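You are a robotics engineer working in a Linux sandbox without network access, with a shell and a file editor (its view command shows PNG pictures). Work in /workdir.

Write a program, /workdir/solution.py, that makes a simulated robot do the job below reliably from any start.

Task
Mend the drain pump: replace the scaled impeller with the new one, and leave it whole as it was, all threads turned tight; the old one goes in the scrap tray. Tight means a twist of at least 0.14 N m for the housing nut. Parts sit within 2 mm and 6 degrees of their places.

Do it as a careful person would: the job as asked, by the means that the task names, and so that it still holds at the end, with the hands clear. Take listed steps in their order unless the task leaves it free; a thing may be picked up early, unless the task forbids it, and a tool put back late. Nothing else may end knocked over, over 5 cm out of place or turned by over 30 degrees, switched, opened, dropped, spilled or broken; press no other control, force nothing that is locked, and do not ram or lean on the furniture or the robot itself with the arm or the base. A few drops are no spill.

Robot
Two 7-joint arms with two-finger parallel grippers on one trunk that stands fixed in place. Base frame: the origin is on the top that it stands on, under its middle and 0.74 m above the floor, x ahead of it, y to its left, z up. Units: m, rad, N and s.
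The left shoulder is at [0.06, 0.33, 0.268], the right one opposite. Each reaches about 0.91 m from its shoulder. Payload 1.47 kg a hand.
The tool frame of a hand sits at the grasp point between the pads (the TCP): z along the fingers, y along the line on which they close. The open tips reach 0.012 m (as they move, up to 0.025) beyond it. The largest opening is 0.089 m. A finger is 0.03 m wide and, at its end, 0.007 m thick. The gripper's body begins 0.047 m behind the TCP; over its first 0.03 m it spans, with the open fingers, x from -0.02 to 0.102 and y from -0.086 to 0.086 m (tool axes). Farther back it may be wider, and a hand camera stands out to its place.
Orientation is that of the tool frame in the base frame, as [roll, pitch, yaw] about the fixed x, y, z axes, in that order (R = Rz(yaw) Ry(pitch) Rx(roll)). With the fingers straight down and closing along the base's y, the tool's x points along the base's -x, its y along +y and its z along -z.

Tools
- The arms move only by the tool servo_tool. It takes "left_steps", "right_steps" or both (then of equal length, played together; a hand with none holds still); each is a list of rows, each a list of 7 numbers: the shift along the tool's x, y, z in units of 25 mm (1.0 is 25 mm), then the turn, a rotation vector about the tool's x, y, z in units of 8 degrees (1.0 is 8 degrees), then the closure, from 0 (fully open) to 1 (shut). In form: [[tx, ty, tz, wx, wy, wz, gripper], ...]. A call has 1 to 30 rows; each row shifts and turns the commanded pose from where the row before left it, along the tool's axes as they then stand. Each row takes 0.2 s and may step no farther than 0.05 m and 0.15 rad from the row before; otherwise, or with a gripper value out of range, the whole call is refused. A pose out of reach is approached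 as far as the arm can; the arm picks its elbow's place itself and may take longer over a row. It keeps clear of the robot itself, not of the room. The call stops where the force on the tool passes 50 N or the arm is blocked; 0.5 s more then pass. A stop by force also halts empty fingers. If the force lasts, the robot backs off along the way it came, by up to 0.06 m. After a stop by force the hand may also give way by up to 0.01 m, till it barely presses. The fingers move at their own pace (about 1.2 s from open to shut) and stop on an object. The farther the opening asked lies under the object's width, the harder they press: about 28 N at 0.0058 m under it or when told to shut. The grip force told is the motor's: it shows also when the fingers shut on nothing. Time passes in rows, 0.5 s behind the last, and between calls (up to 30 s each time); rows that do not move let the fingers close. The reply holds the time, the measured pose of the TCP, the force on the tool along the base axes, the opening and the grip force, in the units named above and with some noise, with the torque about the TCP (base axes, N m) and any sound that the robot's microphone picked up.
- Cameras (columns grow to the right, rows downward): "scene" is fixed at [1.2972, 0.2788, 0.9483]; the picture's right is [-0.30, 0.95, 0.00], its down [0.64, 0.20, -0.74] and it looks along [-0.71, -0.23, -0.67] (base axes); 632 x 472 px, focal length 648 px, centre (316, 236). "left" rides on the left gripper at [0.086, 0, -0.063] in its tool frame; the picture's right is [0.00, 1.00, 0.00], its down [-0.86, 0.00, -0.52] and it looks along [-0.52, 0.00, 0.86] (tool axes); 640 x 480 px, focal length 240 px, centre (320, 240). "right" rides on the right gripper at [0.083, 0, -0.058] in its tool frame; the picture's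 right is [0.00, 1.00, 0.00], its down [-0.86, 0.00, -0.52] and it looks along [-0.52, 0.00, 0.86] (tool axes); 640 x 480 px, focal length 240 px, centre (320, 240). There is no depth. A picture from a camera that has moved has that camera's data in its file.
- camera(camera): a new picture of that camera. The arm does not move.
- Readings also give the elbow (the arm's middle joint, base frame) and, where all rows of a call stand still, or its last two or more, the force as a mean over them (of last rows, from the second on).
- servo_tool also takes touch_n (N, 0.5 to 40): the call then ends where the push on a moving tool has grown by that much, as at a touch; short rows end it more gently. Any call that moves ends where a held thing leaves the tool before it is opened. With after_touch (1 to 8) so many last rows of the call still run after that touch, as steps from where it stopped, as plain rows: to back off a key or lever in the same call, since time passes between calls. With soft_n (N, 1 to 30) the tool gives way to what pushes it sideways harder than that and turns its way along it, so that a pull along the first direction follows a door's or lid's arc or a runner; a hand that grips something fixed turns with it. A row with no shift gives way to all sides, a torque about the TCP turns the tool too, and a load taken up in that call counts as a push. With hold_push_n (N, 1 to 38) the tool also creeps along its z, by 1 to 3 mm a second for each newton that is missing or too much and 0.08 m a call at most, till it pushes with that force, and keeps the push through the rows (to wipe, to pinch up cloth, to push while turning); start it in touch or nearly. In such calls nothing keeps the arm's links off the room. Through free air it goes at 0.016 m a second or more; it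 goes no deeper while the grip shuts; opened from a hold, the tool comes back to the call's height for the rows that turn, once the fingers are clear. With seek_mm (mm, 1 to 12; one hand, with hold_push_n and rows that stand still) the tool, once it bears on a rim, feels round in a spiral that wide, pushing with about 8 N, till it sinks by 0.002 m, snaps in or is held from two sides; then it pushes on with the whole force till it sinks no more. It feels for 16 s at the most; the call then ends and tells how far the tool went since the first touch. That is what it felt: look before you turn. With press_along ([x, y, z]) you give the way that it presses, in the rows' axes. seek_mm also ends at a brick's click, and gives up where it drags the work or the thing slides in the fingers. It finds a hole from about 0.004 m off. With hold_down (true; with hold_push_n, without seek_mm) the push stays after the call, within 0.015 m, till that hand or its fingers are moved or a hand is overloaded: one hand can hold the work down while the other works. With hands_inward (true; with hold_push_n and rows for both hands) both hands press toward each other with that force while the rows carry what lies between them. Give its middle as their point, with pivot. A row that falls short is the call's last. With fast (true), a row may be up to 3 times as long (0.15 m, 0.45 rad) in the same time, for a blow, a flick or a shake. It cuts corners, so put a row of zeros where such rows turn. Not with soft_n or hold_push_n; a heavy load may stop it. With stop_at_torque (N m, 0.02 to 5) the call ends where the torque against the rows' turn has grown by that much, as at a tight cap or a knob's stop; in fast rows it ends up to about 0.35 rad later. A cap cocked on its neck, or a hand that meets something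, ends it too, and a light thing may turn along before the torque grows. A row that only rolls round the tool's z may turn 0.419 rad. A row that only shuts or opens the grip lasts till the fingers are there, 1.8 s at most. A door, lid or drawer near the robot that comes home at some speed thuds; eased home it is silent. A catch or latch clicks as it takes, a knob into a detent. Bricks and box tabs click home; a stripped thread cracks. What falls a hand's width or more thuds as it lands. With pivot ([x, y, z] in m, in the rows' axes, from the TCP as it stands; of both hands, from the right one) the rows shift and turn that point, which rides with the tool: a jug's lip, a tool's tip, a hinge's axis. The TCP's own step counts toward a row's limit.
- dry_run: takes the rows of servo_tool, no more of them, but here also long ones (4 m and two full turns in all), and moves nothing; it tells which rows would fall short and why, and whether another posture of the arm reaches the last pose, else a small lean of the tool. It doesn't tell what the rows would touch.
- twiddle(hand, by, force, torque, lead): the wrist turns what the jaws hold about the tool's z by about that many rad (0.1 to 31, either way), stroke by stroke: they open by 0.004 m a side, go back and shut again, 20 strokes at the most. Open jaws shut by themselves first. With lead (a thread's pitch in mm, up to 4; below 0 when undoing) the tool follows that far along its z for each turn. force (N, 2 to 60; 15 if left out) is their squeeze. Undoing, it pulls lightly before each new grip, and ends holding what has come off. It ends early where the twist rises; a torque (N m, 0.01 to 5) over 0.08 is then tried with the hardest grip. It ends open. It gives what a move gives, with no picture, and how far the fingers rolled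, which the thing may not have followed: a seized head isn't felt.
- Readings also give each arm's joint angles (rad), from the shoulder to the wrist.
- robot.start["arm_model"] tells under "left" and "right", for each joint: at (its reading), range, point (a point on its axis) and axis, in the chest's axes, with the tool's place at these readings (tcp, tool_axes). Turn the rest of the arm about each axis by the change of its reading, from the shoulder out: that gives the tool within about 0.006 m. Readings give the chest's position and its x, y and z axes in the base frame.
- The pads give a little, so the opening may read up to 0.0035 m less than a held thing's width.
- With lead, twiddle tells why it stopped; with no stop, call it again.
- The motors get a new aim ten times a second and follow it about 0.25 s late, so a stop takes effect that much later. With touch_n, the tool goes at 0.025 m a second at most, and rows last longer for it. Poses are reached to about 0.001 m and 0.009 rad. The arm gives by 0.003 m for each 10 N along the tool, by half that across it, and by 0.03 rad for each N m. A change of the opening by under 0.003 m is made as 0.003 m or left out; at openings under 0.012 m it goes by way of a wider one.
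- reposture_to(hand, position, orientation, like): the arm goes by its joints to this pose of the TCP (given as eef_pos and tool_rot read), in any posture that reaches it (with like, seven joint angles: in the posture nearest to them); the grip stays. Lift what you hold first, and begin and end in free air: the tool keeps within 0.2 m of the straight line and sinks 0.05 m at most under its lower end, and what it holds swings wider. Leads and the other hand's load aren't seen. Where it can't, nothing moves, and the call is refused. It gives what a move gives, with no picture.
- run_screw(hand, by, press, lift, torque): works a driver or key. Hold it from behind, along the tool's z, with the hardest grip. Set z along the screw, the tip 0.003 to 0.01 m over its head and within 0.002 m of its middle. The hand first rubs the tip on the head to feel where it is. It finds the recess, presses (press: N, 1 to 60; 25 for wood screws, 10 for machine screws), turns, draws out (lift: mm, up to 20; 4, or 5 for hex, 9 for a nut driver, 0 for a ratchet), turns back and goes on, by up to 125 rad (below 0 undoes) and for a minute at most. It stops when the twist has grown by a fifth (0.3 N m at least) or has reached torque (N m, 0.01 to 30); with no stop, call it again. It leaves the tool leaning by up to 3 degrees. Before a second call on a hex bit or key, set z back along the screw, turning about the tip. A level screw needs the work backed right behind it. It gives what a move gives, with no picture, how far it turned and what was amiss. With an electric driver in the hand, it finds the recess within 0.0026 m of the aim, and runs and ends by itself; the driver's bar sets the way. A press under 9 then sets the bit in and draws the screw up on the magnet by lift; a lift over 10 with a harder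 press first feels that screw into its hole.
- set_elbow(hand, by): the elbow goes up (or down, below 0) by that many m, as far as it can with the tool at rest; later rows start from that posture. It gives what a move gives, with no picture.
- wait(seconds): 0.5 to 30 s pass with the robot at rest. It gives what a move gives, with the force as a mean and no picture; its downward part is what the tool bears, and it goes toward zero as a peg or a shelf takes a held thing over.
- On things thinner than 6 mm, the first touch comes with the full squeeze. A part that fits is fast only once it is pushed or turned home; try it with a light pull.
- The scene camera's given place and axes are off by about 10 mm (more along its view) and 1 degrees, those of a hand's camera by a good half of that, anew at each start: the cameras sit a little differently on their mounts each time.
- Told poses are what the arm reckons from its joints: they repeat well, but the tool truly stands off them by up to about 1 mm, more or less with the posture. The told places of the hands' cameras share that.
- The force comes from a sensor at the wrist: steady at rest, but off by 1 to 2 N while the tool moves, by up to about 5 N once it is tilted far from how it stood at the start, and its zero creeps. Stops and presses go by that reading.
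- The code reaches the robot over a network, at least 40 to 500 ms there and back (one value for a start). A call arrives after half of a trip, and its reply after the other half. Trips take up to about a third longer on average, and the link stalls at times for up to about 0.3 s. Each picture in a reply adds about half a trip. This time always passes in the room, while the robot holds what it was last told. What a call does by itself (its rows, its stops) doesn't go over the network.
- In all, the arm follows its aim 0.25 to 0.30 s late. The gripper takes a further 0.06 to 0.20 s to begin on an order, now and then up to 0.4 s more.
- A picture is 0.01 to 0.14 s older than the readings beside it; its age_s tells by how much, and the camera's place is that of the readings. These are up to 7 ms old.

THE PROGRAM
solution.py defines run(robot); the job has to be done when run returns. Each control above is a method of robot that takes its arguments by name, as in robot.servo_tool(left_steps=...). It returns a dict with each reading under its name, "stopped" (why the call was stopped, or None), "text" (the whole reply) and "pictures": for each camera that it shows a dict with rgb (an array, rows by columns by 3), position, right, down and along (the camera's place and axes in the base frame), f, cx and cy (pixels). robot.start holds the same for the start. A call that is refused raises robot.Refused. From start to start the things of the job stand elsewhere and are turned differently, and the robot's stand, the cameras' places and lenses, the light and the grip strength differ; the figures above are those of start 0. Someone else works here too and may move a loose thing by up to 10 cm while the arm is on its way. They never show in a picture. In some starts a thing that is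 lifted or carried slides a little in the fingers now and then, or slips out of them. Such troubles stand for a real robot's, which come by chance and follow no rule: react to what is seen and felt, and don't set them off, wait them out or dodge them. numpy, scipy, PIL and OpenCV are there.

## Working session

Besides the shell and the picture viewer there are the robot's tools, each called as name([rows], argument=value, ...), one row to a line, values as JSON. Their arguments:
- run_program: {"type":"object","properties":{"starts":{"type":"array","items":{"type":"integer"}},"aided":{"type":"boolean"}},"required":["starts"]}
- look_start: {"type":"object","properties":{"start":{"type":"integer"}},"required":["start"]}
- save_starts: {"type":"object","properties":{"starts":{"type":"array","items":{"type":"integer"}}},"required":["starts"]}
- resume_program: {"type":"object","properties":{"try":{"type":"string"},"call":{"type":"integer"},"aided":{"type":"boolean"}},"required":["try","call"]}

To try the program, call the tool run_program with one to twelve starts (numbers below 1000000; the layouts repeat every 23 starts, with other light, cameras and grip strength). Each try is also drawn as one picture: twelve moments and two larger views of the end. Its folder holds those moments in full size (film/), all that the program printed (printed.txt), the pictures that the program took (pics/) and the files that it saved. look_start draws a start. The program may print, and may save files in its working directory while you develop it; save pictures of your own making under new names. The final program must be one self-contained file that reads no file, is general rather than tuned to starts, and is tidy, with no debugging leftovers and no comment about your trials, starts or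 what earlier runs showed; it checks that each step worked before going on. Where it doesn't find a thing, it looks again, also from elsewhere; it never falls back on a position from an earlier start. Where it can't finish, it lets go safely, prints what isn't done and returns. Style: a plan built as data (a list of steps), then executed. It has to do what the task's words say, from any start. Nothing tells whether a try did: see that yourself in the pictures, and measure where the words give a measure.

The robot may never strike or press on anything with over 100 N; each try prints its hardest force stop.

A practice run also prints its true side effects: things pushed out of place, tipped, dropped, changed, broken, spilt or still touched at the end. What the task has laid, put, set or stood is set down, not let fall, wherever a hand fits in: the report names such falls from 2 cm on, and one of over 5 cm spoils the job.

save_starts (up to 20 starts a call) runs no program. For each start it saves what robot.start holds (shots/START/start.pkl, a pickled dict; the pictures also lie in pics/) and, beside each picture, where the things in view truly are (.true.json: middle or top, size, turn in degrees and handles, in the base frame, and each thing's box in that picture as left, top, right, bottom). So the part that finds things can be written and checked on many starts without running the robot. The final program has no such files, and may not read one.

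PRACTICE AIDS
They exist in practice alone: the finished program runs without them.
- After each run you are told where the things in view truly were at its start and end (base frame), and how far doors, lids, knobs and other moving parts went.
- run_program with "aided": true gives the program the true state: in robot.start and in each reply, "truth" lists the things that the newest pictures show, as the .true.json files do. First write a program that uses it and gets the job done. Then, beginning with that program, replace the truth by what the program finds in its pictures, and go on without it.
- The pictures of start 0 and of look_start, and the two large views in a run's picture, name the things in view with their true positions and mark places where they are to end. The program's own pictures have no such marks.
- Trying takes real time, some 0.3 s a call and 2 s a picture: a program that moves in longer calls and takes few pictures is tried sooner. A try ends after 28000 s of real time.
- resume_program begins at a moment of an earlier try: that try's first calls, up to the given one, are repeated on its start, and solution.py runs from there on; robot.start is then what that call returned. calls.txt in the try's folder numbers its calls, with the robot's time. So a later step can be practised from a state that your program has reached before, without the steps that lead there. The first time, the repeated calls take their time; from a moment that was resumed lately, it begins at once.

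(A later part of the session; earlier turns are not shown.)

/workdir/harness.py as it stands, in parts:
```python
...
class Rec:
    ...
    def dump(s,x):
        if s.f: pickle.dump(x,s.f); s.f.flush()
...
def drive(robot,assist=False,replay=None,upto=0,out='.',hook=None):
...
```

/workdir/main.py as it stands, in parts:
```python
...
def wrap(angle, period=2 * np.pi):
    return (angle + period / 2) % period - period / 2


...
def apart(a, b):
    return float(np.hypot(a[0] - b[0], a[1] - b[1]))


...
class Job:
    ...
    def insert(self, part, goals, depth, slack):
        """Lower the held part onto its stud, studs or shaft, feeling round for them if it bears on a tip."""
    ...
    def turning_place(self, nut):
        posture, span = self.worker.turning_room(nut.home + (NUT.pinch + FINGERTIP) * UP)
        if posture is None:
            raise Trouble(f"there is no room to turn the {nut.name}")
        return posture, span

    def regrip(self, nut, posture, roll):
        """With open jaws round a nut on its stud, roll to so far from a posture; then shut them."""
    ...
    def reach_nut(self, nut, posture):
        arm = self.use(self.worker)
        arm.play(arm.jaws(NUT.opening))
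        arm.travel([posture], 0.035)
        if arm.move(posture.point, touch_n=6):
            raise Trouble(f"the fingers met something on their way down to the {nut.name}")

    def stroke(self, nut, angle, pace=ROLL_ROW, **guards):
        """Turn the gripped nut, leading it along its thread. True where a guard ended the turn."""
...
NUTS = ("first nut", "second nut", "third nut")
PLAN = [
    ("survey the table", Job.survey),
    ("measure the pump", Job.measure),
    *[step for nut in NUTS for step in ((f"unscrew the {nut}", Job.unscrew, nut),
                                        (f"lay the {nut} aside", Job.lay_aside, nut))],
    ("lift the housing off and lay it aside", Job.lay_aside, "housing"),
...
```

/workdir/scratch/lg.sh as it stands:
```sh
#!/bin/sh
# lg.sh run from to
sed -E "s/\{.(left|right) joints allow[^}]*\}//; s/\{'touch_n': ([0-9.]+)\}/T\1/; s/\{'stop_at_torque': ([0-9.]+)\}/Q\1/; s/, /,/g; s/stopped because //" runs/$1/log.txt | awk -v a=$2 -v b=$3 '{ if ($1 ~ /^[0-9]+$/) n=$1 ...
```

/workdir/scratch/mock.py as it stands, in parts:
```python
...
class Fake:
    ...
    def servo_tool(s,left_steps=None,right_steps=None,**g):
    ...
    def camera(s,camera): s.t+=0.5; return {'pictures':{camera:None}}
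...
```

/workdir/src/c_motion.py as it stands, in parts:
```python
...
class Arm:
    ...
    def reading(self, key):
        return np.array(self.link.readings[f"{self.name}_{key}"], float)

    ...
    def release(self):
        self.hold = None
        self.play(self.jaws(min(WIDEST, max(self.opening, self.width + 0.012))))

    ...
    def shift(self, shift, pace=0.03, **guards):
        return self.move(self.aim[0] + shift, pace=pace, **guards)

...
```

```bash
cd /workdir; cat scratch/tq.py; python3 scratch/tq.py 031_start300 031_start302 031_start303 031_start305 031_start307 031_start308 031_start315 031_start319 2>&1 | cut -c1-260; grep -c MISS runs/031*/log.txt; grep -h REFUSED runs/031*/log.txt | cut -c1-250 | head
```

```text
import sys,re
for run in sys.argv[1:]:
    print(run); out=[]; on=False
    for l in open(f'runs/{run}/log.txt'):
        if l.startswith('##'):
            if out: print('   ',' '.join(out)); out=[]
            on='screw the' in l and 'unscrew' not in l or (on and l.startswith('##  '))
            if on: print(l.strip())
        elif on and ' servo ' in l:
            roll=float(re.search(r'roll(-?[\d.]+)',l)[1]); g=float(re.search(r' g([\d.]+)',l)[1]); tz=re.search(r'Tz (\S+)',l)[1]; w=re.search(r' w (\S+) (\S+)',l)
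            q=re.search(r' q \[([^]]*)\]',l)[1].split(',')
            if g==1 and roll>0.03: out.append(f"{roll:.2f}:{tz}"+('!' if 'stopped' in l else '')+(f"({float(w[1])*1e3:.1f})" if roll<0.1 else ''))
    if out: print('   ',' '.join(out))
031_start300
## screw the first nut on tight
    1.32:-0.01 0.41:-0.01 0.60:0.0 1.20:0.01 1.20:0.01 1.20:0.02 1.20:0.01 1.20:-0.02 1.20:0.02 1.20:-0.01 1.20:0.02 1.20:0.01 1.20:0.01 1.20:0.01 1.20:0.02 1.20:0.02 1.20:0.02 1.20:0.01 1.20:0.01 1.20:0.01 1.20:0.0 1.20:0.02 1.20:0.01 1.20:-0.02 1.20:0.01 1.2
## screw the second nut on tight
    0.08:-0.01(21.7) 1.80:-0.03 3.60:0.01 3.60:0.01 3.60:0.0 3.60:0.01 3.60:0.01 3.60:0.0 3.60:0.01 3.60:-0.01 3.60:0.0 2.82:0.01 0.78:-0.11 0.05:0.04(21.3) 0.05:0.08(21.3) 0.05:0.13(21.3) 0.05:0.15(21.3)
## screw the third nut on tight
    2.40:0.0 4.80:0.0 4.80:-0.01 4.80:-0.01 4.80:-0.04 4.80:-0.03 4.80:-0.03 3.49:0.0 2.90:0.0 1.90:-0.13 0.05:0.19(21.7)
031_start302
## screw the first nut on tight
    2.40:0.01 4.80:-0.01 4.80:0.01 4.80:-0.01 4.80:-0.01 4.80:-0.02 4.80:0.0 3.47:-0.01 2.90:0.0 1.90:-0.05 0.05:0.11(21.6) 0.05:0.09(21.6) 0.05:0.1(22.0) 0.05:0.06(22.0) 0.05:0.06(22.0) 0.05:0.04(22.0) 0.05:0.03(22.0) 0.05:-0.05(21.6) 0.05:-0.03(21.6) 0.05:0.
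## screw the second nut on tight
    1.18:-0.01 0.24:-0.01 0.50:-0.04 1.00:-0.02 1.00:-0.04 1.00:0.0 1.00:-0.02 1.00:-0.02 1.00:-0.04 1.00:0.0 1.00:0.0 1.00:-0.03 1.00:-0.03 1.00:-0.01 1.00:0.0 1.00:0.01 1.00:-0.03 1.00:0.01 1.00:0.01 1.00:0.01 1.00:-0.03 1.00:-0.03 1.00:-0.04 1.00:-0.01 1.00
## screw the third nut on tight
    2.40:-0.03 4.80:0.01 4.80:0.01 4.80:0.0 4.80:-0.01 4.80:0.0 4.80:0.01 3.51:0.0 2.90:0.02 1.90:-0.13 0.05:0.03(21.6) 0.05:-0.01(21.6) 0.05:-0.03(21.6) 0.05:0.11(21.2) 0.05:0.16(21.2) 0.05:0.14(21.6) 0.05:0.18(21.6)
031_start303
## screw the first nut on tight
    2.40:0.02 4.80:0.02 4.80:0.02 4.80:0.01 4.80:0.03 4.80:-0.01 4.80:0.02 3.47:0.02 2.90:0.04 1.90:-0.03 0.05:0.13(22.0) 0.05:0.12(22.0) 0.05:0.15(22.0) 0.05:0.04(22.0) 0.05:0.09(22.0) 0.05:0.0(21.6) 0.05:0.0(21.6) 0.05:0.04(21.2) 0.05:0.13(21.2) 0.05:0.09(21
## screw the second nut on tight
    0.70:0.0 2.40:0.01 4.80:0.01 4.80:-0.01 4.80:0.0 4.80:0.02 4.80:0.02 4.80:0.01 3.49:0.02 2.90:0.01 1.90:-0.12 0.05:0.06(21.6) 0.05:0.07(21.2) 0.05:0.01(21.2) 0.05:0.22(21.6)
## screw the third nut on tight
    0.60:0.01 1.20:-0.01 0.05:0.02(21.2) 0.05:0.02(21.2) 0.05:0.02(21.2) 0.05:0.01(21.2) 0.05:0.02(21.2) 0.05:0.02(21.2) 0.05:0.02(21.2) 1.20:0.03 1.20:0.02 1.20:0.02 1.20:0.0 1.20:-0.02 1.20:0.02 1.20:0.02 1.20:0.03 1.20:0.02 1.20:0.02 1.20:0.0 1.20:0.02 1.20
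031_start305
## screw the first nut on tight
    2.40:0.03 4.80:0.02 4.80:-0.01 4.80:0.03 4.80:0.02 4.80:-0.02 4.80:-0.02 3.48:-0.01 2.90:0.02 1.90:-0.02 0.05:-0.03(21.7) 0.05:0.0(21.7) 0.05:0.04(21.3) 0.05:0.16(21.3) 0.05:0.19(21.7)
## screw the second nut on tight
    2.40:0.04 4.80:0.02 4.80:0.03 4.80:0.0 4.80:0.01 4.80:0.03 4.80:0.02 3.47:0.0 2.90:0.03 1.90:-0.07 0.05:0.19(21.7) 0.05:0.17(22.0) 0.05:0.15(22.0) 0.05:0.03(22.0) 0.05:0.07(22.0) 0.05:0.08(22.0) 0.05:-0.07(21.7) 0.05:-0.08(21.7) 0.05:0.12(21.3) 0.05:0.06(2
## screw the third nut on tight
    2.40:0.04 4.80:0.03 4.80:0.01 4.80:0.02 4.80:0.02 4.80:0.03 4.80:0.01 3.46:0.04 2.90:0.04 1.90:-0.01 0.05:0.13(22.0) 0.05:0.04(22.0) 0.05:0.02(22.0) 0.05:0.07(21.7) 0.05:0.01(21.7) 0.05:0.05(21.3) 0.05:0.12(21.3) 0.05:0.16(21.7) 0.05:0.13(21.7) 0.05:0.13(2
031_start307
## screw the first nut on tight
##   the first nut slipped out of the fingers
##   ~found first nut fallen lean 84 true 79 at [152, 147, 10] err [-0.3, -0.4, 0.5]
##   ~found first nut table lean 0 true 0 at [124, -75, 15] err [-0.3, -0.0, -0.5]
    2.40:0.03 4.80:0.02 4.80:0.03 4.80:0.02 4.80:0.03 4.80:0.03 4.80:0.03 3.47:0.03 2.90:0.01 1.90:0.11 0.05:0.06(21.6) 0.05:0.05(21.6) 0.05:0.12(21.2) 0.05:0.14(21.2) 0.05:0.12(21.6) 0.05:0.08(21.6) 0.05:0.16(21.6) 0.05:0.07(22.0) 0.05:0.12(22.0) 0.05:0.11(22
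## screw the second nut on tight
    2.40:0.02 4.80:0.03 4.80:0.0 4.80:0.02 4.80:0.03 4.80:0.03 4.80:0.02 3.48:0.01 2.90:0.04 1.90:-0.08 0.05:0.04(21.6) 0.05:0.17(21.6) 0.05:0.1(21.6) 0.05:0.2(22.0)
## screw the third nut on tight
    1.09:0.01 0.32:0.01 1.30:0.0 2.60:0.02 2.60:0.02 2.60:0.04 2.60:0.03 2.60:0.02 2.60:0.03 2.60:0.03 2.60:0.02 2.60:0.02 2.60:0.01 2.60:0.01 2.60:0.02 2.15:-0.01 2.60:-0.01 2.60:-0.04 0.05:0.09(22.0) 0.05:0.05(22.0) 0.05:0.06(21.6) 0.05:0.07(21.6) 0.05:0.09(
031_start308
## screw the first nut on tight
    0.86:0.03 0.21:0.0 2.40:0.03 4.80:0.02 4.80:0.03 4.80:0.03 4.80:0.02 4.80:0.02 4.80:0.04 3.51:0.02 2.90:0.03 1.90:-0.1 0.05:0.17(22.0) 0.05:0.16(22.0) 0.05:0.06(22.0) 0.05:0.06(22.0) 0.05:-0.01(21.6) 0.05:0.02(21.6) 0.05:0.06(21.2) 0.05:0.17(21.2) 0.05:0.1
## screw the second nut on tight
    2.40:-0.01 4.80:0.03 4.80:0.01 4.80:0.01 4.80:0.02 4.80:0.01 4.80:0.01 3.51:0.0 2.90:0.03 1.90:-0.09 0.05:0.06(22.0) 0.05:0.17(22.0) 0.05:0.1(22.0) 0.05:0.11(22.0) 0.05:0.01(22.0) 0.05:0.04(21.6) 0.05:0.06(21.6) 0.05:0.02(21.2) 0.05:0.21(21.2)
## screw the third nut on tight
    2.40:0.02 4.80:0.02 4.80:0.01 4.80:0.02 4.80:0.02 4.80:0.02 4.80:0.01 3.46:0.02 2.90:0.03 1.90:-0.07 0.05:0.04(21.6) 0.05:0.12(21.2) 0.05:0.06(21.2) 0.05:0.09(21.2) 0.05:0.07(21.6) 0.05:0.25(21.6)
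031_start315
## screw the first nut on tight
    1.02:-0.05 2.40:-0.02 4.80:-0.03 4.80:-0.03 4.80:-0.03 4.80:-0.05 4.80:-0.03 4.80:-0.03 3.46:-0.03 2.90:-0.04 1.90:-0.14 0.05:0.01(21.6) 0.05:-0.04(21.6) 0.05:-0.03(21.1) 0.05:0.03(21.1) 0.05:0.04(21.1) 0.05:-0.01(21.1) 0.05:0.16(21.6)
## screw the second nut on tight
    1.19:-0.04 2.40:-0.03 4.80:-0.03 4.80:-0.04 4.80:-0.04 4.80:-0.03 4.80:-0.06 4.80:-0.06 3.49:-0.04 2.90:-0.04 1.90:-0.12 0.05:0.02(21.1) 0.05:-0.03(21.1) 0.05:0.06(21.1) 0.05:0.01(21.6) 0.05:0.11(21.6) 0.05:0.06(21.6) 0.05:0.0(21.6) 0.05:0.08(22.1) 0.05:0.
## screw the third nut on tight
    0.24:-0.06 2.40:-0.06 4.80:-0.1 4.80:-0.09 4.80:-0.11 4.80:-0.09 4.80:-0.1 4.80:-0.06 3.51:-0.06 2.90:-0.04 1.90:-0.05 0.05:0.04(22.1) 0.05:-0.01(22.1) 0.05:0.01(22.1) 0.05:-0.02(21.6) 0.05:-0.05(21.6) 0.05:-0.09(21.1) 0.05:0.05(21.1) 0.05:0.13(21.1)
031_start319
## screw the first nut on tight
    2.40:0.02 4.80:-0.03 4.80:-0.03 4.80:0.0 4.80:-0.03 4.80:-0.03 4.80:-0.02 3.50:-0.02 2.90:0.02 1.90:-0.08 0.05:0.04(21.7) 0.05:0.02(21.7) 0.05:0.08(21.3) 0.05:0.09(21.3) 0.05:0.03(21.3) 0.05:0.12(21.3) 0.05:0.09(21.7) 0.05:0.12(21.7) 0.05:0.11(21.7) 0.05:0
## screw the second nut on tight
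    2.40:-0.03 4.80:0.0 4.80:0.0 4.80:-0.02 4.80:-0.03 4.80:-0.03 4.80:-0.03 3.50:0.0 2.90:0.02 1.90:-0.1 0.05:0.11(21.3) 0.05:0.06(21.3) 0.05:0.13(21.3) 0.05:0.05(21.7) 0.05:0.13(21.7) 0.05:0.19(21.7)
## screw the third nut on tight
    2.40:0.0 4.80:0.0 4.80:-0.03 4.80:-0.02 4.80:0.01 4.80:-0.02 4.80:-0.03 3.50:0.01 2.90:-0.03 1.90:-0.1 0.05:0.03(22.0) 0.05:0.05(22.0) 0.05:0.1(22.0) 0.05:0.01(22.0) 0.05:-0.06(21.7) 0.05:-0.06(21.7) 0.05:-0.01(21.3) 0.05:0.11(21.3) 0.05:0.18(21.7)
runs/031_start300/log.txt:0
runs/031_start302/log.txt:0
runs/031_start303/log.txt:0
runs/031_start305/log.txt:0
runs/031_start307/log.txt:0
runs/031_start308/log.txt:0
runs/031_start315/log.txt:0
runs/031_start319/log.txt:0
REFUSED reposture_to {'position': [0.076, 0.193, 0.165], 'like': [0.825, -1.605, 0.5, 3.047, 0.503, 1.688, -0.7]} it found no way there; nothing moved
REFUSED reposture_to {'position': [0.093, 0.201, 0.146], 'like': [2.426, 0.526, -1.055, 1.891, 0.532, 1.038, 2.237]} it found no way there; nothing moved
```

View /workdir/runs/031_start305/film.png

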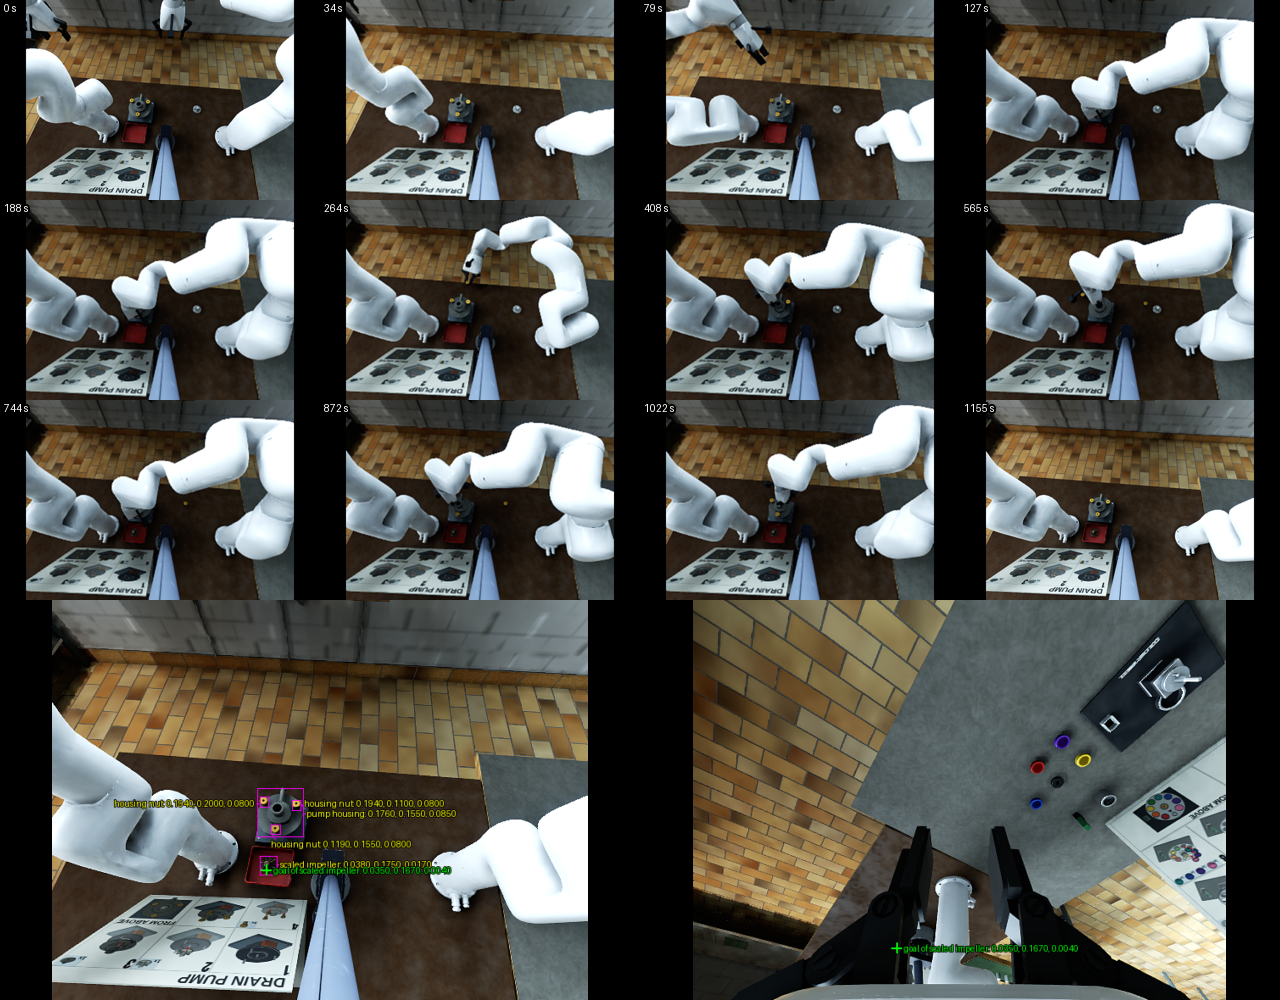

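```bash
cd /workdir; grep -ho "{'[a-z_ ]*':[^}]*}" runs/031*/log.txt | grep -v "touch_n\|stop_at\|hold_push\|joints allow" | cut -c1-100 | sort | uniq -c | sort -rn | head; grep -n "^## " runs/031_start305/log.txt | tail -6; sh scratch/lg.sh 031_start305 415 441 200; sed -n '415,441p' runs/031_start305/calls.txt | cut -c1-120
```

```text
      1 {'the right tool went since the first touch': [0.0002, -0.0002, -0.0004]}
      1 {'the right tool went since the first touch': [0.0, -0.0009, -0.0144]}
      1 {'the right tool went since the first touch': [-0.0004, 0.0007, -0.0001], 'head pan, tilt': [0.089, 
      1 {'the right tool went since the first touch': [-0.0002, -0.0004, -0.0011]}
      1 {'the right tool went since the first touch': [-0.0001, -0.0004, -0.0003]}
      1 {'the left tool went since the first touch': [0.0, 0.0009, -0.0145]}
      1 {'the left tool went since the first touch': [0.0, 0.0004, -0.0025]}
      1 {'position': [0.093, 0.201, 0.146], 'like': [2.426, 0.526, -1.055, 1.891, 0.532, 1.038, 2.237]}
      1 {'position': [0.076, 0.193, 0.165], 'like': [0.825, -1.605, 0.5, 3.047, 0.503, 1.688, -0.7]}
295:## set the housing on the studs
312:## screw the first nut on tight
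362:## screw the second nut on tight
430:## screw the third nut on tight
487:## take the hands away
491:## The pump is mended.
415 t1094 r servo 15r dz0.8 roll4.80 g1.00 Q0.12 p [0.1944,0.1097,0.1098] q [1.35,0.14,-0.07,2.25,0.01,0.76,2.4] F [2.4,1.2,0.4] Tz 0.01 w 0.0213 27.5  {'head pan,tilt': [0.089,1.138]} 
416 t1098 r servo 15r dz-0.8 roll-4.80 g0.63  p [0.1931,0.1099,0.1106] q [1.01,0.14,0.27,2.25,-0.06,0.76,-2.35] F [0.1,0.0,0.3] Tz 0.02 w 0.0325 0.1  {'head pan,tilt': [0.089,1.138]} 
417 t1100 r servo 1r dz0.0 roll0.00 g1.00  p [0.1933,0.1098,0.1107] q [1.01,0.14,0.27,2.25,-0.06,0.76,-2.34] F [0.2,-0.8,0.8] Tz -0.02 w 0.0217 27.8  {'head pan,tilt': [0.089,1.138]} 
418 t1104 r servo 12r dz0.6 roll3.46 g1.00 Q0.12 p [0.1947,0.1102,0.1102] q [1.28,0.13,-0.0,2.25,-0.0,0.75,1.08] F [4.1,1.5,0.1] Tz 0.04 w 0.0213 28.4  {'head pan,tilt': [0.089,1.138]} 
419 t1107 r servo 12r dz-0.6 roll-3.46 g0.63  p [0.1938,0.1101,0.1108] q [1.05,0.13,0.23,2.25,-0.04,0.76,-2.37] F [-0.4,-0.4,0.4] Tz 0.01 w 0.0325 0.0  {'head pan,tilt': [0.089,1.138]} 
420 t1109 r servo 1r dz0.0 roll0.00 g1.00  p [0.194,0.1099,0.1109] q [1.05,0.13,0.23,2.25,-0.04,0.76,-2.36] F [0.3,-1.2,0.7] Tz 0.01 w 0.022 27.8  {'head pan,tilt': [0.089,1.138]} 
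421 t1117 r servo 30r dz0.8 roll2.90 g1.00 Q0.08 p [0.1946,0.1105,0.1103] q [1.19,0.13,0.09,2.25,-0.02,0.75,0.52] F [3.4,2.3,1.5] Tz 0.04 w 0.0217 27.9  {'head pan,tilt': [0.089,1.138]} 
422 t1119 r servo 21r dz0.0 roll1.90 g1.00 Q0.08 p [0.1943,0.1102,0.1101] q [1.32,0.13,-0.04,2.25,0.0,0.76,1.03] F [-0.5,0.1,0.9] Tz -0.01 w 0.0217 28.0 !row 7: the torque grew by the amount asked {'h
423 t1122 r servo 7r dz-0.4 roll-1.43 g0.63  p [0.1947,0.11,0.1107] q [1.18,0.13,0.09,2.25,-0.02,0.76,-0.39] F [0.4,-0.3,0.0] Tz 0.01 w 0.0329 0.1  {'head pan,tilt': [0.089,1.138]} 
424 t1123 r servo 1r dz0.0 roll0.00 g1.00  p [0.1943,0.11,0.1107] q [1.18,0.13,0.09,2.25,-0.02,0.76,-0.39] F [-0.3,-0.2,0.1] Tz 0.09 w 0.022 28.1  {'head pan,tilt': [0.089,1.138]} 
425 t1125 r servo 4r dz0.0 roll0.05 g1.00  p [0.1943,0.1101,0.1107] q [1.18,0.13,0.09,2.25,-0.02,0.76,-0.35] F [0.6,-0.4,0.1] Tz 0.13 w 0.022 28.4  {'head pan,tilt': [0.089,1.138]} 
426 t1127 r servo 4r dz0.0 roll0.05 g1.00  p [0.1943,0.1101,0.1106] q [1.19,0.13,0.09,2.25,-0.02,0.76,-0.29] F [0.3,0.2,-0.1] Tz 0.04 w 0.022 28.1  {'head pan,tilt': [0.089,1.138]} 
427 t1129 r servo 4r dz0.0 roll0.05 g1.00  p [0.1943,0.1101,0.1106] q [1.19,0.13,0.09,2.25,-0.02,0.76,-0.24] F [0.4,0.0,0.6] Tz 0.02 w 0.022 27.7  {'head pan,tilt': [0.089,1.138]} 
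428 t1130 r servo 4r dz0.0 roll0.05 g1.00  p [0.1943,0.1101,0.1106] q [1.19,0.13,0.08,2.25,-0.01,0.76,-0.2] F [-0.2,-0.1,0.3] Tz 0.07 w 0.0217 27.9  {'head pan,tilt': [0.089,1.138]} 
429 t1132 r servo 4r dz0.0 roll0.05 g1.00  p [0.1943,0.1101,0.1106] q [1.19,0.13,0.08,2.25,-0.01,0.76,-0.15] F [0.1,0.1,0.5] Tz 0.01 w 0.0217 27.9  {'head pan,tilt': [0.089,1.138]} 
430 t1134 r servo 4r dz0.0 roll0.05 g1.00  p [0.1943,0.1101,0.1105] q [1.2,0.13,0.08,2.25,-0.01,0.76,-0.1] F [0.3,-0.1,0.2] Tz 0.05 w 0.0213 28.0  {'head pan,tilt': [0.089,1.138]} 
431 t1136 r servo 4r dz0.0 roll0.05 g1.00  p [0.1943,0.1102,0.1105] q [1.2,0.13,0.08,2.24,-0.02,0.76,-0.05] F [0.1,-0.1,0.8] Tz 0.12 w 0.0213 27.7  {'head pan,tilt': [0.089,1.138]} 
432 t1138 r servo 4r dz0.0 roll0.05 g1.00  p [0.1943,0.1101,0.1105] q [1.2,0.13,0.08,2.24,-0.02,0.76,0.0] F [-0.1,-0.3,0.2] Tz 0.16 w 0.0217 28.2  {'head pan,tilt': [0.089,1.138]} 
433 t1139 r servo 4r dz0.0 roll0.05 g1.00  p [0.1943,0.1102,0.1105] q [1.2,0.13,0.07,2.24,-0.02,0.76,0.05] F [0.5,-0.3,0.2] Tz 0.13 w 0.0217 28.6  {'head pan,tilt': [0.089,1.138]} 
434 t1141 r servo 4r dz0.0 roll0.05 g1.00  p [0.1943,0.1102,0.1105] q [1.2,0.13,0.07,2.24,-0.01,0.76,0.1] F [0.6,0.0,0.6] Tz 0.13 w 0.0217 27.9  {'head pan,tilt': [0.089,1.138]} 
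435 t1143 r servo 4r dz0.0 roll0.05 g1.00  p [0.1943,0.1102,0.1105] q [1.21,0.13,0.07,2.24,-0.01,0.76,0.15] F [-0.1,-0.3,0.2] Tz 0.13 w 0.0217 27.6  {'head pan,tilt': [0.089,1.138]} 
436 t1145 r servo 4r dz0.0 roll0.05 g1.00  p [0.1943,0.1102,0.1105] q [1.21,0.13,0.07,2.24,-0.01,0.76,0.2] F [-0.1,-0.3,0.2] Tz 0.19 w 0.022 28.3  {'head pan,tilt': [0.089,1.138]} 
437 t1146 r servo 1r dz0.0 roll0.00 g0.62  p [0.1943,0.1101,0.1104] q [1.21,0.13,0.07,2.24,-0.01,0.76,0.2] F [-0.1,-0.2,0.0] Tz 0.01 w 0.034 0.0  {'head pan,tilt': [0.089,1.138]} 
438 t1148 r servo 3r dz-40.0 roll0.00 g0.62  p [0.1947,0.1098,0.1503] q [1.2,0.06,0.07,2.2,-0.01,0.87,0.2] F [0.3,-0.3,-0.1] Tz 0.02 w 0.034 0.1  {'head pan,tilt': [0.089,1.138]} 
## take the hands away
439 t1151 r repos like[1.45,-0.04,-0.92,1.91,-0.02,1.11,0.13]  p [0.4981,-0.0757,0.2964] q [1.39,-0.04,-0.85,1.91,-0.02,1.1,0.13] F [0.5,-0.4,0.0] Tz 0.03 w 0.034 0.1  {'head pan,tilt': [0.089,1.138]}
440 t1153 r repos like[1.7,-0.15,-1.91,1.62,-0.04,1.34,0.07]  p [0.566,-0.4619,0.3651] q [1.62,-0.17,-1.82,1.63,-0.07,1.34,0.08] F [0.2,0.2,-0.3] Tz 0.01 w 0.034 0.0  {'head pan,tilt': [0.089,1.138]} 
441 t1155 r repos like[1.95,-0.25,-2.9,1.33,-0.06,1.57,0.0]  p [0.3515,-0.7827,0.3703] q [1.83,-0.25,-2.76,1.34,-0.09,1.57,0.02] F [-0.4,0.0,0.1] Tz 0.02 w 0.034 0.0  {'head pan,tilt': [0.089,1.138]} 
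## The pump is mended.
415 1093.6 s servo_tool
416 1098.0 s servo_tool
417 1099.8 s servo_tool
418 1103.5 s servo_tool
419 1107.3 s servo_tool
420 1108.8 s servo_tool
421 1116.6 s servo_tool
422 1118.9 s servo_tool
423 1121.7 s servo_tool
424 1123.4 s servo_tool
425 1125.2 s servo_tool
426 1127.0 s servo_tool
427 1128.7 s servo_tool
428 1130.5 s servo_tool
429 1132.3 s servo_tool
430 1134.0 s servo_tool
431 1135.8 s servo_tool
432 1137.5 s servo_tool
433 1139.3 s servo_tool
434 1141.1 s servo_tool
435 1142.8 s servo_tool
436 1144.6 s servo_tool
437 1146.2 s servo_tool
438 1147.7 s servo_tool
439 1150.6 s reposture_to
440 1152.9 s reposture_to
441 1155.1 s reposture_to
```

```bash
cd /workdir; cat > solution.py <<'E'
import numpy as np
def run(robot):
    def nut():
        t=robot.camera(camera='right')['truth']
        c=[x for x in t if x['name']=='housing nut' and 'centre' in x and abs(x['centre'][1]-0.11)<0.01]
        return c and (c[0]['yaw'],c[0]['centre'][2])
    def yaw(o): return round(float(np.degrees(o['right_tool_rot'][2])),1)
    def step(a,g=1.0,**k):
        n=int(abs(a)/0.1)+1
        return robot.servo_tool(right_steps=[[0,0,0,0,0,np.degrees(a/n)/8,g]]*n+[[0]*6+[g]]*2,**k)
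    print(nut())
    o=step(2.9); print(yaw(o),o['right_torque'][2],nut())
    for i in range(34):
        o=step(0.04); w=[robot.wait(seconds=0.5)['right_torque'][2] for _ in range(2)]
        print(yaw(o),o['right_torque'][2],w,o['right_gripper_width'],nut())
    o=step(0,0.62); o=step(-2.5,0.62); print('open',o['right_torque'][2],nut())
    for tq in (0.14,0.18,0.24):
        o=robot.twiddle(hand='right',by=1.0,force=60,torque=tq,lead=1.0)
        print(tq,[l for l in o['text'].split('\n') if not l.startswith(('left_','right_j','right_el','right_ee','right_tool','chest','time','head'))],nut())
E
```

```text
(no output)
```

resume_program(try="031_start305", call=420, aided=true)

```text
start 305: the program crashed; ended at 1110 s after 2 calls; force stops 0; side effects: dp nut1 is still touched; picture: runs/032_start305/film.png
truly, at the start (base frame, m): new impeller middle [0.211, -0.172, 0.013], turned -145.0 degrees; pump housing middle [0.176, 0.155, 0.085], turned 90.0 degrees; housing nut middle [0.119, 0.155, 0.08], turned 90.0 degrees; housing nut middle [0.194, 0.11, 0.08], turned 90.0 degrees; housing nut middle [0.194, 0.2, 0.08], turned 90.0 degrees; scrap tray top [0.035, 0.167, 0.004], turned 90.0 degrees
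truly, at the end (base frame, m): pump housing middle [0.176, 0.155, 0.085], turned 90.0 degrees; housing nut middle [0.119, 0.155, 0.08], turned 140.0 degrees; housing nut middle [0.194, 0.11, 0.08], turned -155.0 degrees; housing nut middle [0.194, 0.2, 0.08], turned -158.0 degrees; scaled impeller middle [0.038, 0.175, 0.017], turned -166.0 degrees; scrap tray top [0.035, 0.167, 0.004], turned 90.0 degrees; scrap tray middle [0.035, 0.167, 0.013], turned 90.0 degrees; leaflet middle [-0.151, 0.26, 0.133], turned 94.0 degrees
(-155.0, 0.08)
Traceback (most recent call last):
  File "solution.py", line 12, in run
    o=step(2.9); print(yaw(o),o['right_torque'][2],nut())
  File "solution.py", line 10, in step
    return robot.servo_tool(right_steps=[[0,0,0,0,0,np.degrees(a/n)/8,g]]*n+[[0]*6+[g]]*2,**k)
           ~~~~~~~~~~~~~~~~^^^^^^^^^^^^^^^^^^^^^^^^^^^^^^^^^^^^^^^^^^^^^^^^^^^^^^^^^^^^^^^^^^^
Refused: the rows must be a list of 1 to 30 entries
```

```bash
cd /workdir; sed -i 's/n=int(abs(a)\/0.1)+1/n=int(abs(a)\/0.12)+1/' solution.py
```

```text
(no output)
```

resume_program(try="031_start305", call=420, aided=true)

```text
start 305: the program ran to its end; ended at 1339 s after 148 calls; force stops 0; side effects: none; picture: runs/033_start305/film.png
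truly, at the start (base frame, m): new impeller middle [0.211, -0.172, 0.013], turned -145.0 degrees; pump housing middle [0.176, 0.155, 0.085], turned 90.0 degrees; housing nut middle [0.119, 0.155, 0.08], turned 90.0 degrees; housing nut middle [0.194, 0.11, 0.08], turned 90.0 degrees; housing nut middle [0.194, 0.2, 0.08], turned 90.0 degrees; scrap tray top [0.035, 0.167, 0.004], turned 90.0 degrees
truly, at the end (base frame, m): pump housing middle [0.176, 0.155, 0.085], turned 90.0 degrees; housing nut middle [0.119, 0.155, 0.08], turned 140.0 degrees; housing nut middle [0.194, 0.11, 0.08], turned -4.0 degrees; housing nut middle [0.194, 0.2, 0.08], turned -158.0 degrees; scaled impeller middle [0.038, 0.175, 0.017], turned -166.0 degrees; scrap tray top [0.035, 0.167, 0.004], turned 90.0 degrees; scrap tray middle [0.035, 0.167, 0.013], turned 90.0 degrees; leaflet middle [-0.151, 0.26, 0.133], turned 94.0 degrees
(-155.0, 0.08)
43.7 0.04 (37.0, 0.08)
41.6 0.01 [0.01, 0.01] 0.0217 (35.0, 0.08)
39.8 0.03 [0.03, 0.03] 0.0217 (33.0, 0.08)
37.0 0.03 [0.02, 0.03] 0.0217 (30.0, 0.08)
35.0 0.03 [0.03, 0.03] 0.0217 (28.0, 0.08)
32.7 0.02 [0.03, 0.03] 0.0217 (26.0, 0.08)
30.6 0.0 [0.03, 0.03] 0.0217 (24.0, 0.08)
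28.0 0.04 [0.04, 0.04] 0.0217 (21.0, 0.08)
25.9 0.02 [0.05, 0.04] 0.0217 (18.0, 0.08)
23.5 0.03 [0.04, 0.04] 0.0217 (16.0, 0.08)
21.4 0.04 [0.03, 0.03] 0.0217 (13.0, 0.08)
19.1 0.06 [0.07, 0.08] 0.0217 (11.0, 0.08)
17.0 0.07 [0.08, 0.06] 0.0217 (9.0, 0.08)
14.5 0.1 [0.07, 0.07] 0.0217 (6.0, 0.08)
12.4 0.12 [0.13, 0.04] 0.0217 (4.0, 0.08)
10.1 0.14 [0.11, 0.07] 0.0217 (3.0, 0.08)
7.9 0.16 [0.1, 0.08] 0.022 (2.0, 0.08)
5.5 0.12 [0.11, 0.08] 0.022 (2.0, 0.08)
3.2 0.15 [0.15, 0.06] 0.022 (2.0, 0.08)
1.1 0.09 [0.12, -0.01] 0.022 (2.0, 0.08)
-1.4 0.05 [0.05, 0.06] 0.022 (2.0, 0.08)
-3.8 0.07 [0.05, 0.01] 0.022 (2.0, 0.08)
-5.9 0.05 [0.03, -0.05] 0.0217 (2.0, 0.08)
-8.2 -0.02 [0.0, -0.04] 0.0217 (2.0, 0.08)
-10.5 0.01 [-0.02, -0.06] 0.0217 (2.0, 0.08)
-12.8 0.1 [0.07, 0.1] 0.0213 (2.0, 0.08)
-15.0 0.14 [0.16, 0.07] 0.0213 (2.0, 0.08)
-17.5 0.15 [0.12, 0.09] 0.0217 (0.0, 0.08)
-19.6 0.22 [0.13, 0.08] 0.0217 (-1.0, 0.08)
-21.7 0.16 [0.13, 0.1] 0.0217 (-2.0, 0.08)
-24.1 0.23 [0.09, 0.1] 0.0217 (-3.0, 0.08)
-26.4 0.19 [0.12, 0.04] 0.022 (-3.0, 0.08)
-28.8 0.17 [0.16, 0.1] 0.022 (-3.0, 0.08)
-30.9 0.1 [0.09, 0.1] 0.022 (-3.0, 0.08)
-33.4 0.16 [0.14, 0.13] 0.022 (-4.0, 0.08)
open 0.01 (-4.0, 0.08)
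0.14 ['right_contact_force: [-0.2, -0.4, 0.1]', 'right_mean force: [-0.05, -0.33, 0.14]', 'right_torque: [0.04, -0.02, 0.02]', 'right_gripper_width: 0.0336', 'right_finger_force: 0.1', 'fingers rolled: 0.017', 'strokes: 2', 'stopped: the twist at the wrist rose to the torque asked for'] (-3.0, 0.08)
0.18 ['right_contact_force: [0.3, -0.3, 0.1]', 'right_mean force: [0.19, -0.35, 0.16]', 'right_torque: [0.03, 0.05, 0.02]', 'right_gripper_width: 0.0329', 'right_finger_force: 0.2', 'fingers rolled: 0.611', 'strokes: 2', 'stopped: the twist at the wrist rose to the torque asked for'] (-4.0, 0.08)
0.24 ['right_contact_force: [-0.2, -0.4, 0.4]', 'right_mean force: [-0.06, -0.5, 0.33]', 'right_torque: [0.05, -0.02, 0.02]', 'right_gripper_width: 0.0329', 'right_finger_force: 0.0', 'fingers rolled: 0.995', 'strokes: 1'] (-4.0, 0.08)
```

```bash
cd /workdir; cat >> probes.py <<'E'

def tightness(M,r):
    import pickle
    out=[]
    def probe(job,nut):
        arm=job.worker; posture,span=job.turning_place(nut); job.reach_nut(nut,posture)
        def yaw():
            r.camera(camera=arm.name)
            c=[x for x in r.truth if x['name']=='housing nut' and 'centre' in x and M.apart(x['centre'],nut.home)<0.01]
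            return float(M.wrap(c[0]['yaw']-y0,360)) if c else np.nan
        y0=0; y0=yaw(); rec=dict(name=nut.name,span=span); out.append(rec)
        def steps(a,n,roll):
            rest=job.regrip(nut,posture,roll); L=[]
            for _ in range(n):
                job.stroke(nut,a); L.append((yaw(),arm.twist-rest,arm.width))
            return L
        def loosen():
            for _ in range(4):
                if yaw()>30: return
                job.regrip(nut,posture,-0.4); job.stroke(nut,0.8)
        if nut.name.startswith('first'):
            rec['undo']=steps(0.05,14,-0.4); loosen()
            job.regrip(nut,posture,0.4); job.stroke(nut,-np.radians(yaw()-30)); rec['fine']=steps(-0.04,16,0.4)
        loosen()
        for _ in range(4):
            job.regrip(nut,posture,span)
            if job.stroke(nut,-2*span,0.1,stop_at_torque=0.08): break
        rec['stop']=yaw(); rec['grip']=float(arm.reading('finger_force'))
        rec['passes']=[steps(-0.05,16,0.4) for _ in range(3)]
        pickle.dump(out,open('tight.pkl','wb'))
        arm.release(); arm.shift(0.04*M.UP)
    M.PLAN[2:]=[('probe',probe,n) for n in M.NUTS[:2]]
E
cat > solution.py <<'E'
import os; os.environ['OMP_NUM_THREADS']='1'
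import sys; sys.path.insert(0,'/workdir')
import harness, probes
def run(robot): harness.drive(robot,hook=probes.tightness)
E
for r in runs/03[01]_*; do echo -n "$r "; grep "g1.00" $r/log.txt | grep -o " w 0.02[0-9]* [0-9.]*" | awk '{s+=$3;n++} END{print s/n}'; done
```

```text
runs/030_start207 27.6121
runs/030_start208 27.8956
runs/030_start210 27.7229
runs/030_start211 20.8696
runs/030_start215 27.6611
runs/030_start216 27.3313
runs/030_start219 27.572
runs/030_start220 27.8943
runs/031_start300 27.892
runs/031_start302 23.8922
runs/031_start303 22.8931
runs/031_start305 27.8857
runs/031_start307 23.9079
runs/031_start308 27.9078
runs/031_start315 27.9017
runs/031_start319 27.9211
```

run_program(starts=[211,303,302,307,308,319], aided=true)

```text
start 211: the program ran to its end; ended at 394 s after 364 calls; force stops 0; side effects: none; picture: runs/034_start211/film.png
truly, at the start (base frame, m): new impeller middle [0.125, -0.571, 0.013], turned -20.0 degrees; pump housing middle [0.076, -0.145, 0.085], turned 90.0 degrees; housing nut middle [0.019, -0.145, 0.08], turned 90.0 degrees; housing nut middle [0.094, -0.19, 0.08], turned 90.0 degrees; housing nut middle [0.094, -0.1, 0.08], turned 90.0 degrees; scaled impeller middle [0.07, -0.145, 0.073], turned 90.0 degrees; scrap tray top [0.128, 0.12, 0.004], turned 107.0 degrees; scrap tray middle [0.128, 0.12, 0.013], turned 107.0 degrees
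truly, at the end (base frame, m): new impeller middle [0.125, -0.571, 0.013], turned -20.0 degrees; pump housing middle [0.076, -0.145, 0.085], turned 90.0 degrees; housing nut middle [0.019, -0.145, 0.08], turned 86.0 degrees; housing nut middle [0.094, -0.19, 0.08], turned 90.0 degrees; housing nut middle [0.094, -0.1, 0.08], turned 87.0 degrees; scaled impeller middle [0.07, -0.145, 0.073], turned 90.0 degrees; scrap tray top [0.128, 0.12, 0.004], turned 107.0 degrees; scrap tray middle [0.128, 0.12, 0.013], turned 107.0 degrees; leaflet middle [-0.18, -0.032, 0.133], turned 92.0 degrees
[364 t394 probe] The pump is mended.
end t 393.5 calls 364 cpu 7

start 303: the program ran to its end; ended at 438 s after 363 calls; force stops 0; side effects: none; picture: runs/034_start303/film.png
truly, at the start (base frame, m): new impeller middle [0.125, -0.571, 0.013], turned -20.0 degrees; pump housing middle [0.076, -0.145, 0.085], turned 90.0 degrees; housing nut middle [0.019, -0.145, 0.08], turned 90.0 degrees; housing nut middle [0.094, -0.19, 0.08], turned 90.0 degrees; housing nut middle [0.094, -0.1, 0.08], turned 90.0 degrees; scrap tray top [0.128, 0.12, 0.004], turned 107.0 degrees
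truly, at the end (base frame, m): new impeller middle [0.125, -0.571, 0.013], turned -20.0 degrees; pump housing middle [0.076, -0.145, 0.085], turned 90.0 degrees; housing nut middle [0.019, -0.145, 0.08], turned 81.0 degrees; housing nut middle [0.094, -0.19, 0.08], turned 90.0 degrees; housing nut middle [0.094, -0.1, 0.08], turned 82.0 degrees; scaled impeller middle [0.07, -0.145, 0.073], turned 90.0 degrees; scrap tray top [0.128, 0.12, 0.004], turned 107.0 degrees; scrap tray middle [0.128, 0.12, 0.013], turned 107.0 degrees; leaflet middle [-0.18, -0.032, 0.133], turned 92.0 degrees
[363 t438 probe] The pump is mended.
end t 438.2 calls 363 cpu 7

start 302: the program ran to its end; ended at 590 s after 414 calls; force stops 0; side effects: none; picture: runs/034_start302/film.png
truly, at the start (base frame, m): new impeller middle [0.083, -0.114, 0.013], turned -89.0 degrees; pump housing middle [0.076, 0.155, 0.085], turned 90.0 degrees; housing nut middle [0.019, 0.155, 0.08], turned 90.0 degrees; housing nut middle [0.094, 0.11, 0.08], turned 90.0 degrees; housing nut middle [0.094, 0.2, 0.08], turned 90.0 degrees; scaled impeller middle [0.07, 0.155, 0.073], turned 90.0 degrees; scrap tray top [0.05, 0.522, 0.004], turned 110.0 degrees
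truly, at the end (base frame, m): new impeller middle [0.083, -0.114, 0.013], turned -89.0 degrees; pump housing middle [0.076, 0.155, 0.085], turned 90.0 degrees; housing nut middle [0.019, 0.155, 0.08], turned 84.0 degrees; housing nut middle [0.094, 0.11, 0.08], turned 90.0 degrees; housing nut middle [0.094, 0.2, 0.08], turned 83.0 degrees; scaled impeller middle [0.07, 0.155, 0.073], turned 90.0 degrees; scrap tray top [0.05, 0.522, 0.004], turned 110.0 degrees
[377 t540 probe]   the right arm falls short
[380 t544 probe]   the right arm falls short
[383 t548 probe]   the right arm falls short
[386 t551 probe]   the right arm falls short
[389 t555 probe]   the right arm falls short
[392 t559 probe]   the right arm falls short
[395 t563 probe]   the right arm falls short
[398 t566 probe]   the right arm falls short
[401 t570 probe]   the right arm falls short
[404 t574 probe]   the right arm falls short
[407 t578 probe]   the right arm falls short
[410 t582 probe]   the right arm falls short
[413 t590 probe] Not done: probe
end t 589.9 calls 413 cpu 8

start 307: the program ran to its end; ended at 411 s after 359 calls; force stops 0; side effects: none; picture: runs/034_start307/film.png
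truly, at the start (base frame, m): new impeller middle [0.013, 0.495, 0.013], turned -70.0 degrees; pump housing middle [0.124, 0.145, 0.085], turned -90.0 degrees; housing nut middle [0.181, 0.145, 0.08], turned -90.0 degrees; housing nut middle [0.106, 0.19, 0.08], turned -90.0 degrees; housing nut middle [0.106, 0.1, 0.08], turned -90.0 degrees; scaled impeller middle [0.13, 0.145, 0.073], turned -90.0 degrees; leaflet middle [0.489, 0.16, 0.133], turned -84.0 degrees; scrap tray middle [0.202, -0.112, 0.013], turned -85.0 degrees
truly, at the end (base frame, m): new impeller middle [0.013, 0.495, 0.013], turned -70.0 degrees; pump housing middle [0.124, 0.145, 0.085], turned -90.0 degrees; housing nut middle [0.181, 0.145, 0.08], turned -98.0 degrees; housing nut middle [0.106, 0.19, 0.08], turned -90.0 degrees; housing nut middle [0.106, 0.1, 0.08], turned -99.0 degrees; scaled impeller middle [0.13, 0.145, 0.073], turned -90.0 degrees; scrap tray top [0.202, -0.112, 0.004], turned -85.0 degrees; scrap tray middle [0.202, -0.112, 0.013], turned -85.0 degrees; leaflet middle [0.489, 0.16, 0.133], turned -84.0 degrees
[359 t410 probe] The pump is mended.
end t 410.5 calls 359 cpu 7

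start 308: the program ran to its end; ended at 414 s after 370 calls; force stops 0; side effects: none; picture: runs/034_start308/film.png
truly, at the start (base frame, m): new impeller middle [0.171, -0.243, 0.013], turned 7.0 degrees; pump housing middle [0.126, 0.105, 0.085], turned 90.0 degrees; housing nut middle [0.069, 0.105, 0.08], turned 90.0 degrees; housing nut middle [0.144, 0.06, 0.08], turned 90.0 degrees; housing nut middle [0.144, 0.15, 0.08], turned 90.0 degrees; scrap tray top [0.185, 0.457, 0.004], turned 53.0 degrees; scrap tray middle [0.185, 0.457, 0.013], turned 53.0 degrees
truly, at the end (base frame, m): new impeller middle [0.171, -0.243, 0.013], turned 7.0 degrees; pump housing middle [0.126, 0.105, 0.085], turned 90.0 degrees; housing nut middle [0.069, 0.105, 0.08], turned 81.0 degrees; housing nut middle [0.144, 0.06, 0.08], turned 90.0 degrees; housing nut middle [0.144, 0.15, 0.08], turned 80.0 degrees; scrap tray top [0.185, 0.457, 0.004], turned 53.0 degrees; scrap tray middle [0.185, 0.457, 0.013], turned 53.0 degrees; leaflet middle [-0.201, 0.178, 0.133], turned 84.0 degrees
[370 t414 probe] The pump is mended.
end t 413.7 calls 370 cpu 7

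start 319: the program ran to its end; ended at 462 s after 360 calls; force stops 0; side effects: none; picture: runs/034_start319/film.png
truly, at the start (base frame, m): new impeller middle [0.256, -0.232, 0.013], turned 3.0 degrees; pump housing middle [0.176, 0.055, 0.085], turned 90.0 degrees; housing nut middle [0.119, 0.055, 0.08], turned 90.0 degrees; housing nut middle [0.194, 0.01, 0.08], turned 90.0 degrees; housing nut middle [0.194, 0.1, 0.08], turned 90.0 degrees; scrap tray top [0.206, 0.307, 0.004], turned -58.0 degrees; scrap tray middle [0.206, 0.307, 0.013], turned -58.0 degrees
truly, at the end (base frame, m): new impeller middle [0.256, -0.232, 0.013], turned 3.0 degrees; pump housing middle [0.176, 0.055, 0.085], turned 90.0 degrees; housing nut middle [0.119, 0.055, 0.08], turned 80.0 degrees; housing nut middle [0.194, 0.01, 0.08], turned 90.0 degrees; housing nut middle [0.194, 0.1, 0.08], turned 78.0 degrees; scaled impeller middle [0.17, 0.055, 0.073], turned 90.0 degrees; scrap tray top [0.206, 0.307, 0.004], turned -58.0 degrees; scrap tray middle [0.206, 0.307, 0.013], turned -58.0 degrees; leaflet middle [-0.159, 0.027, 0.133], turned 90.0 degrees
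[360 t462 probe] The pump is mended.
end t 462.0 calls 360 cpu 7
```

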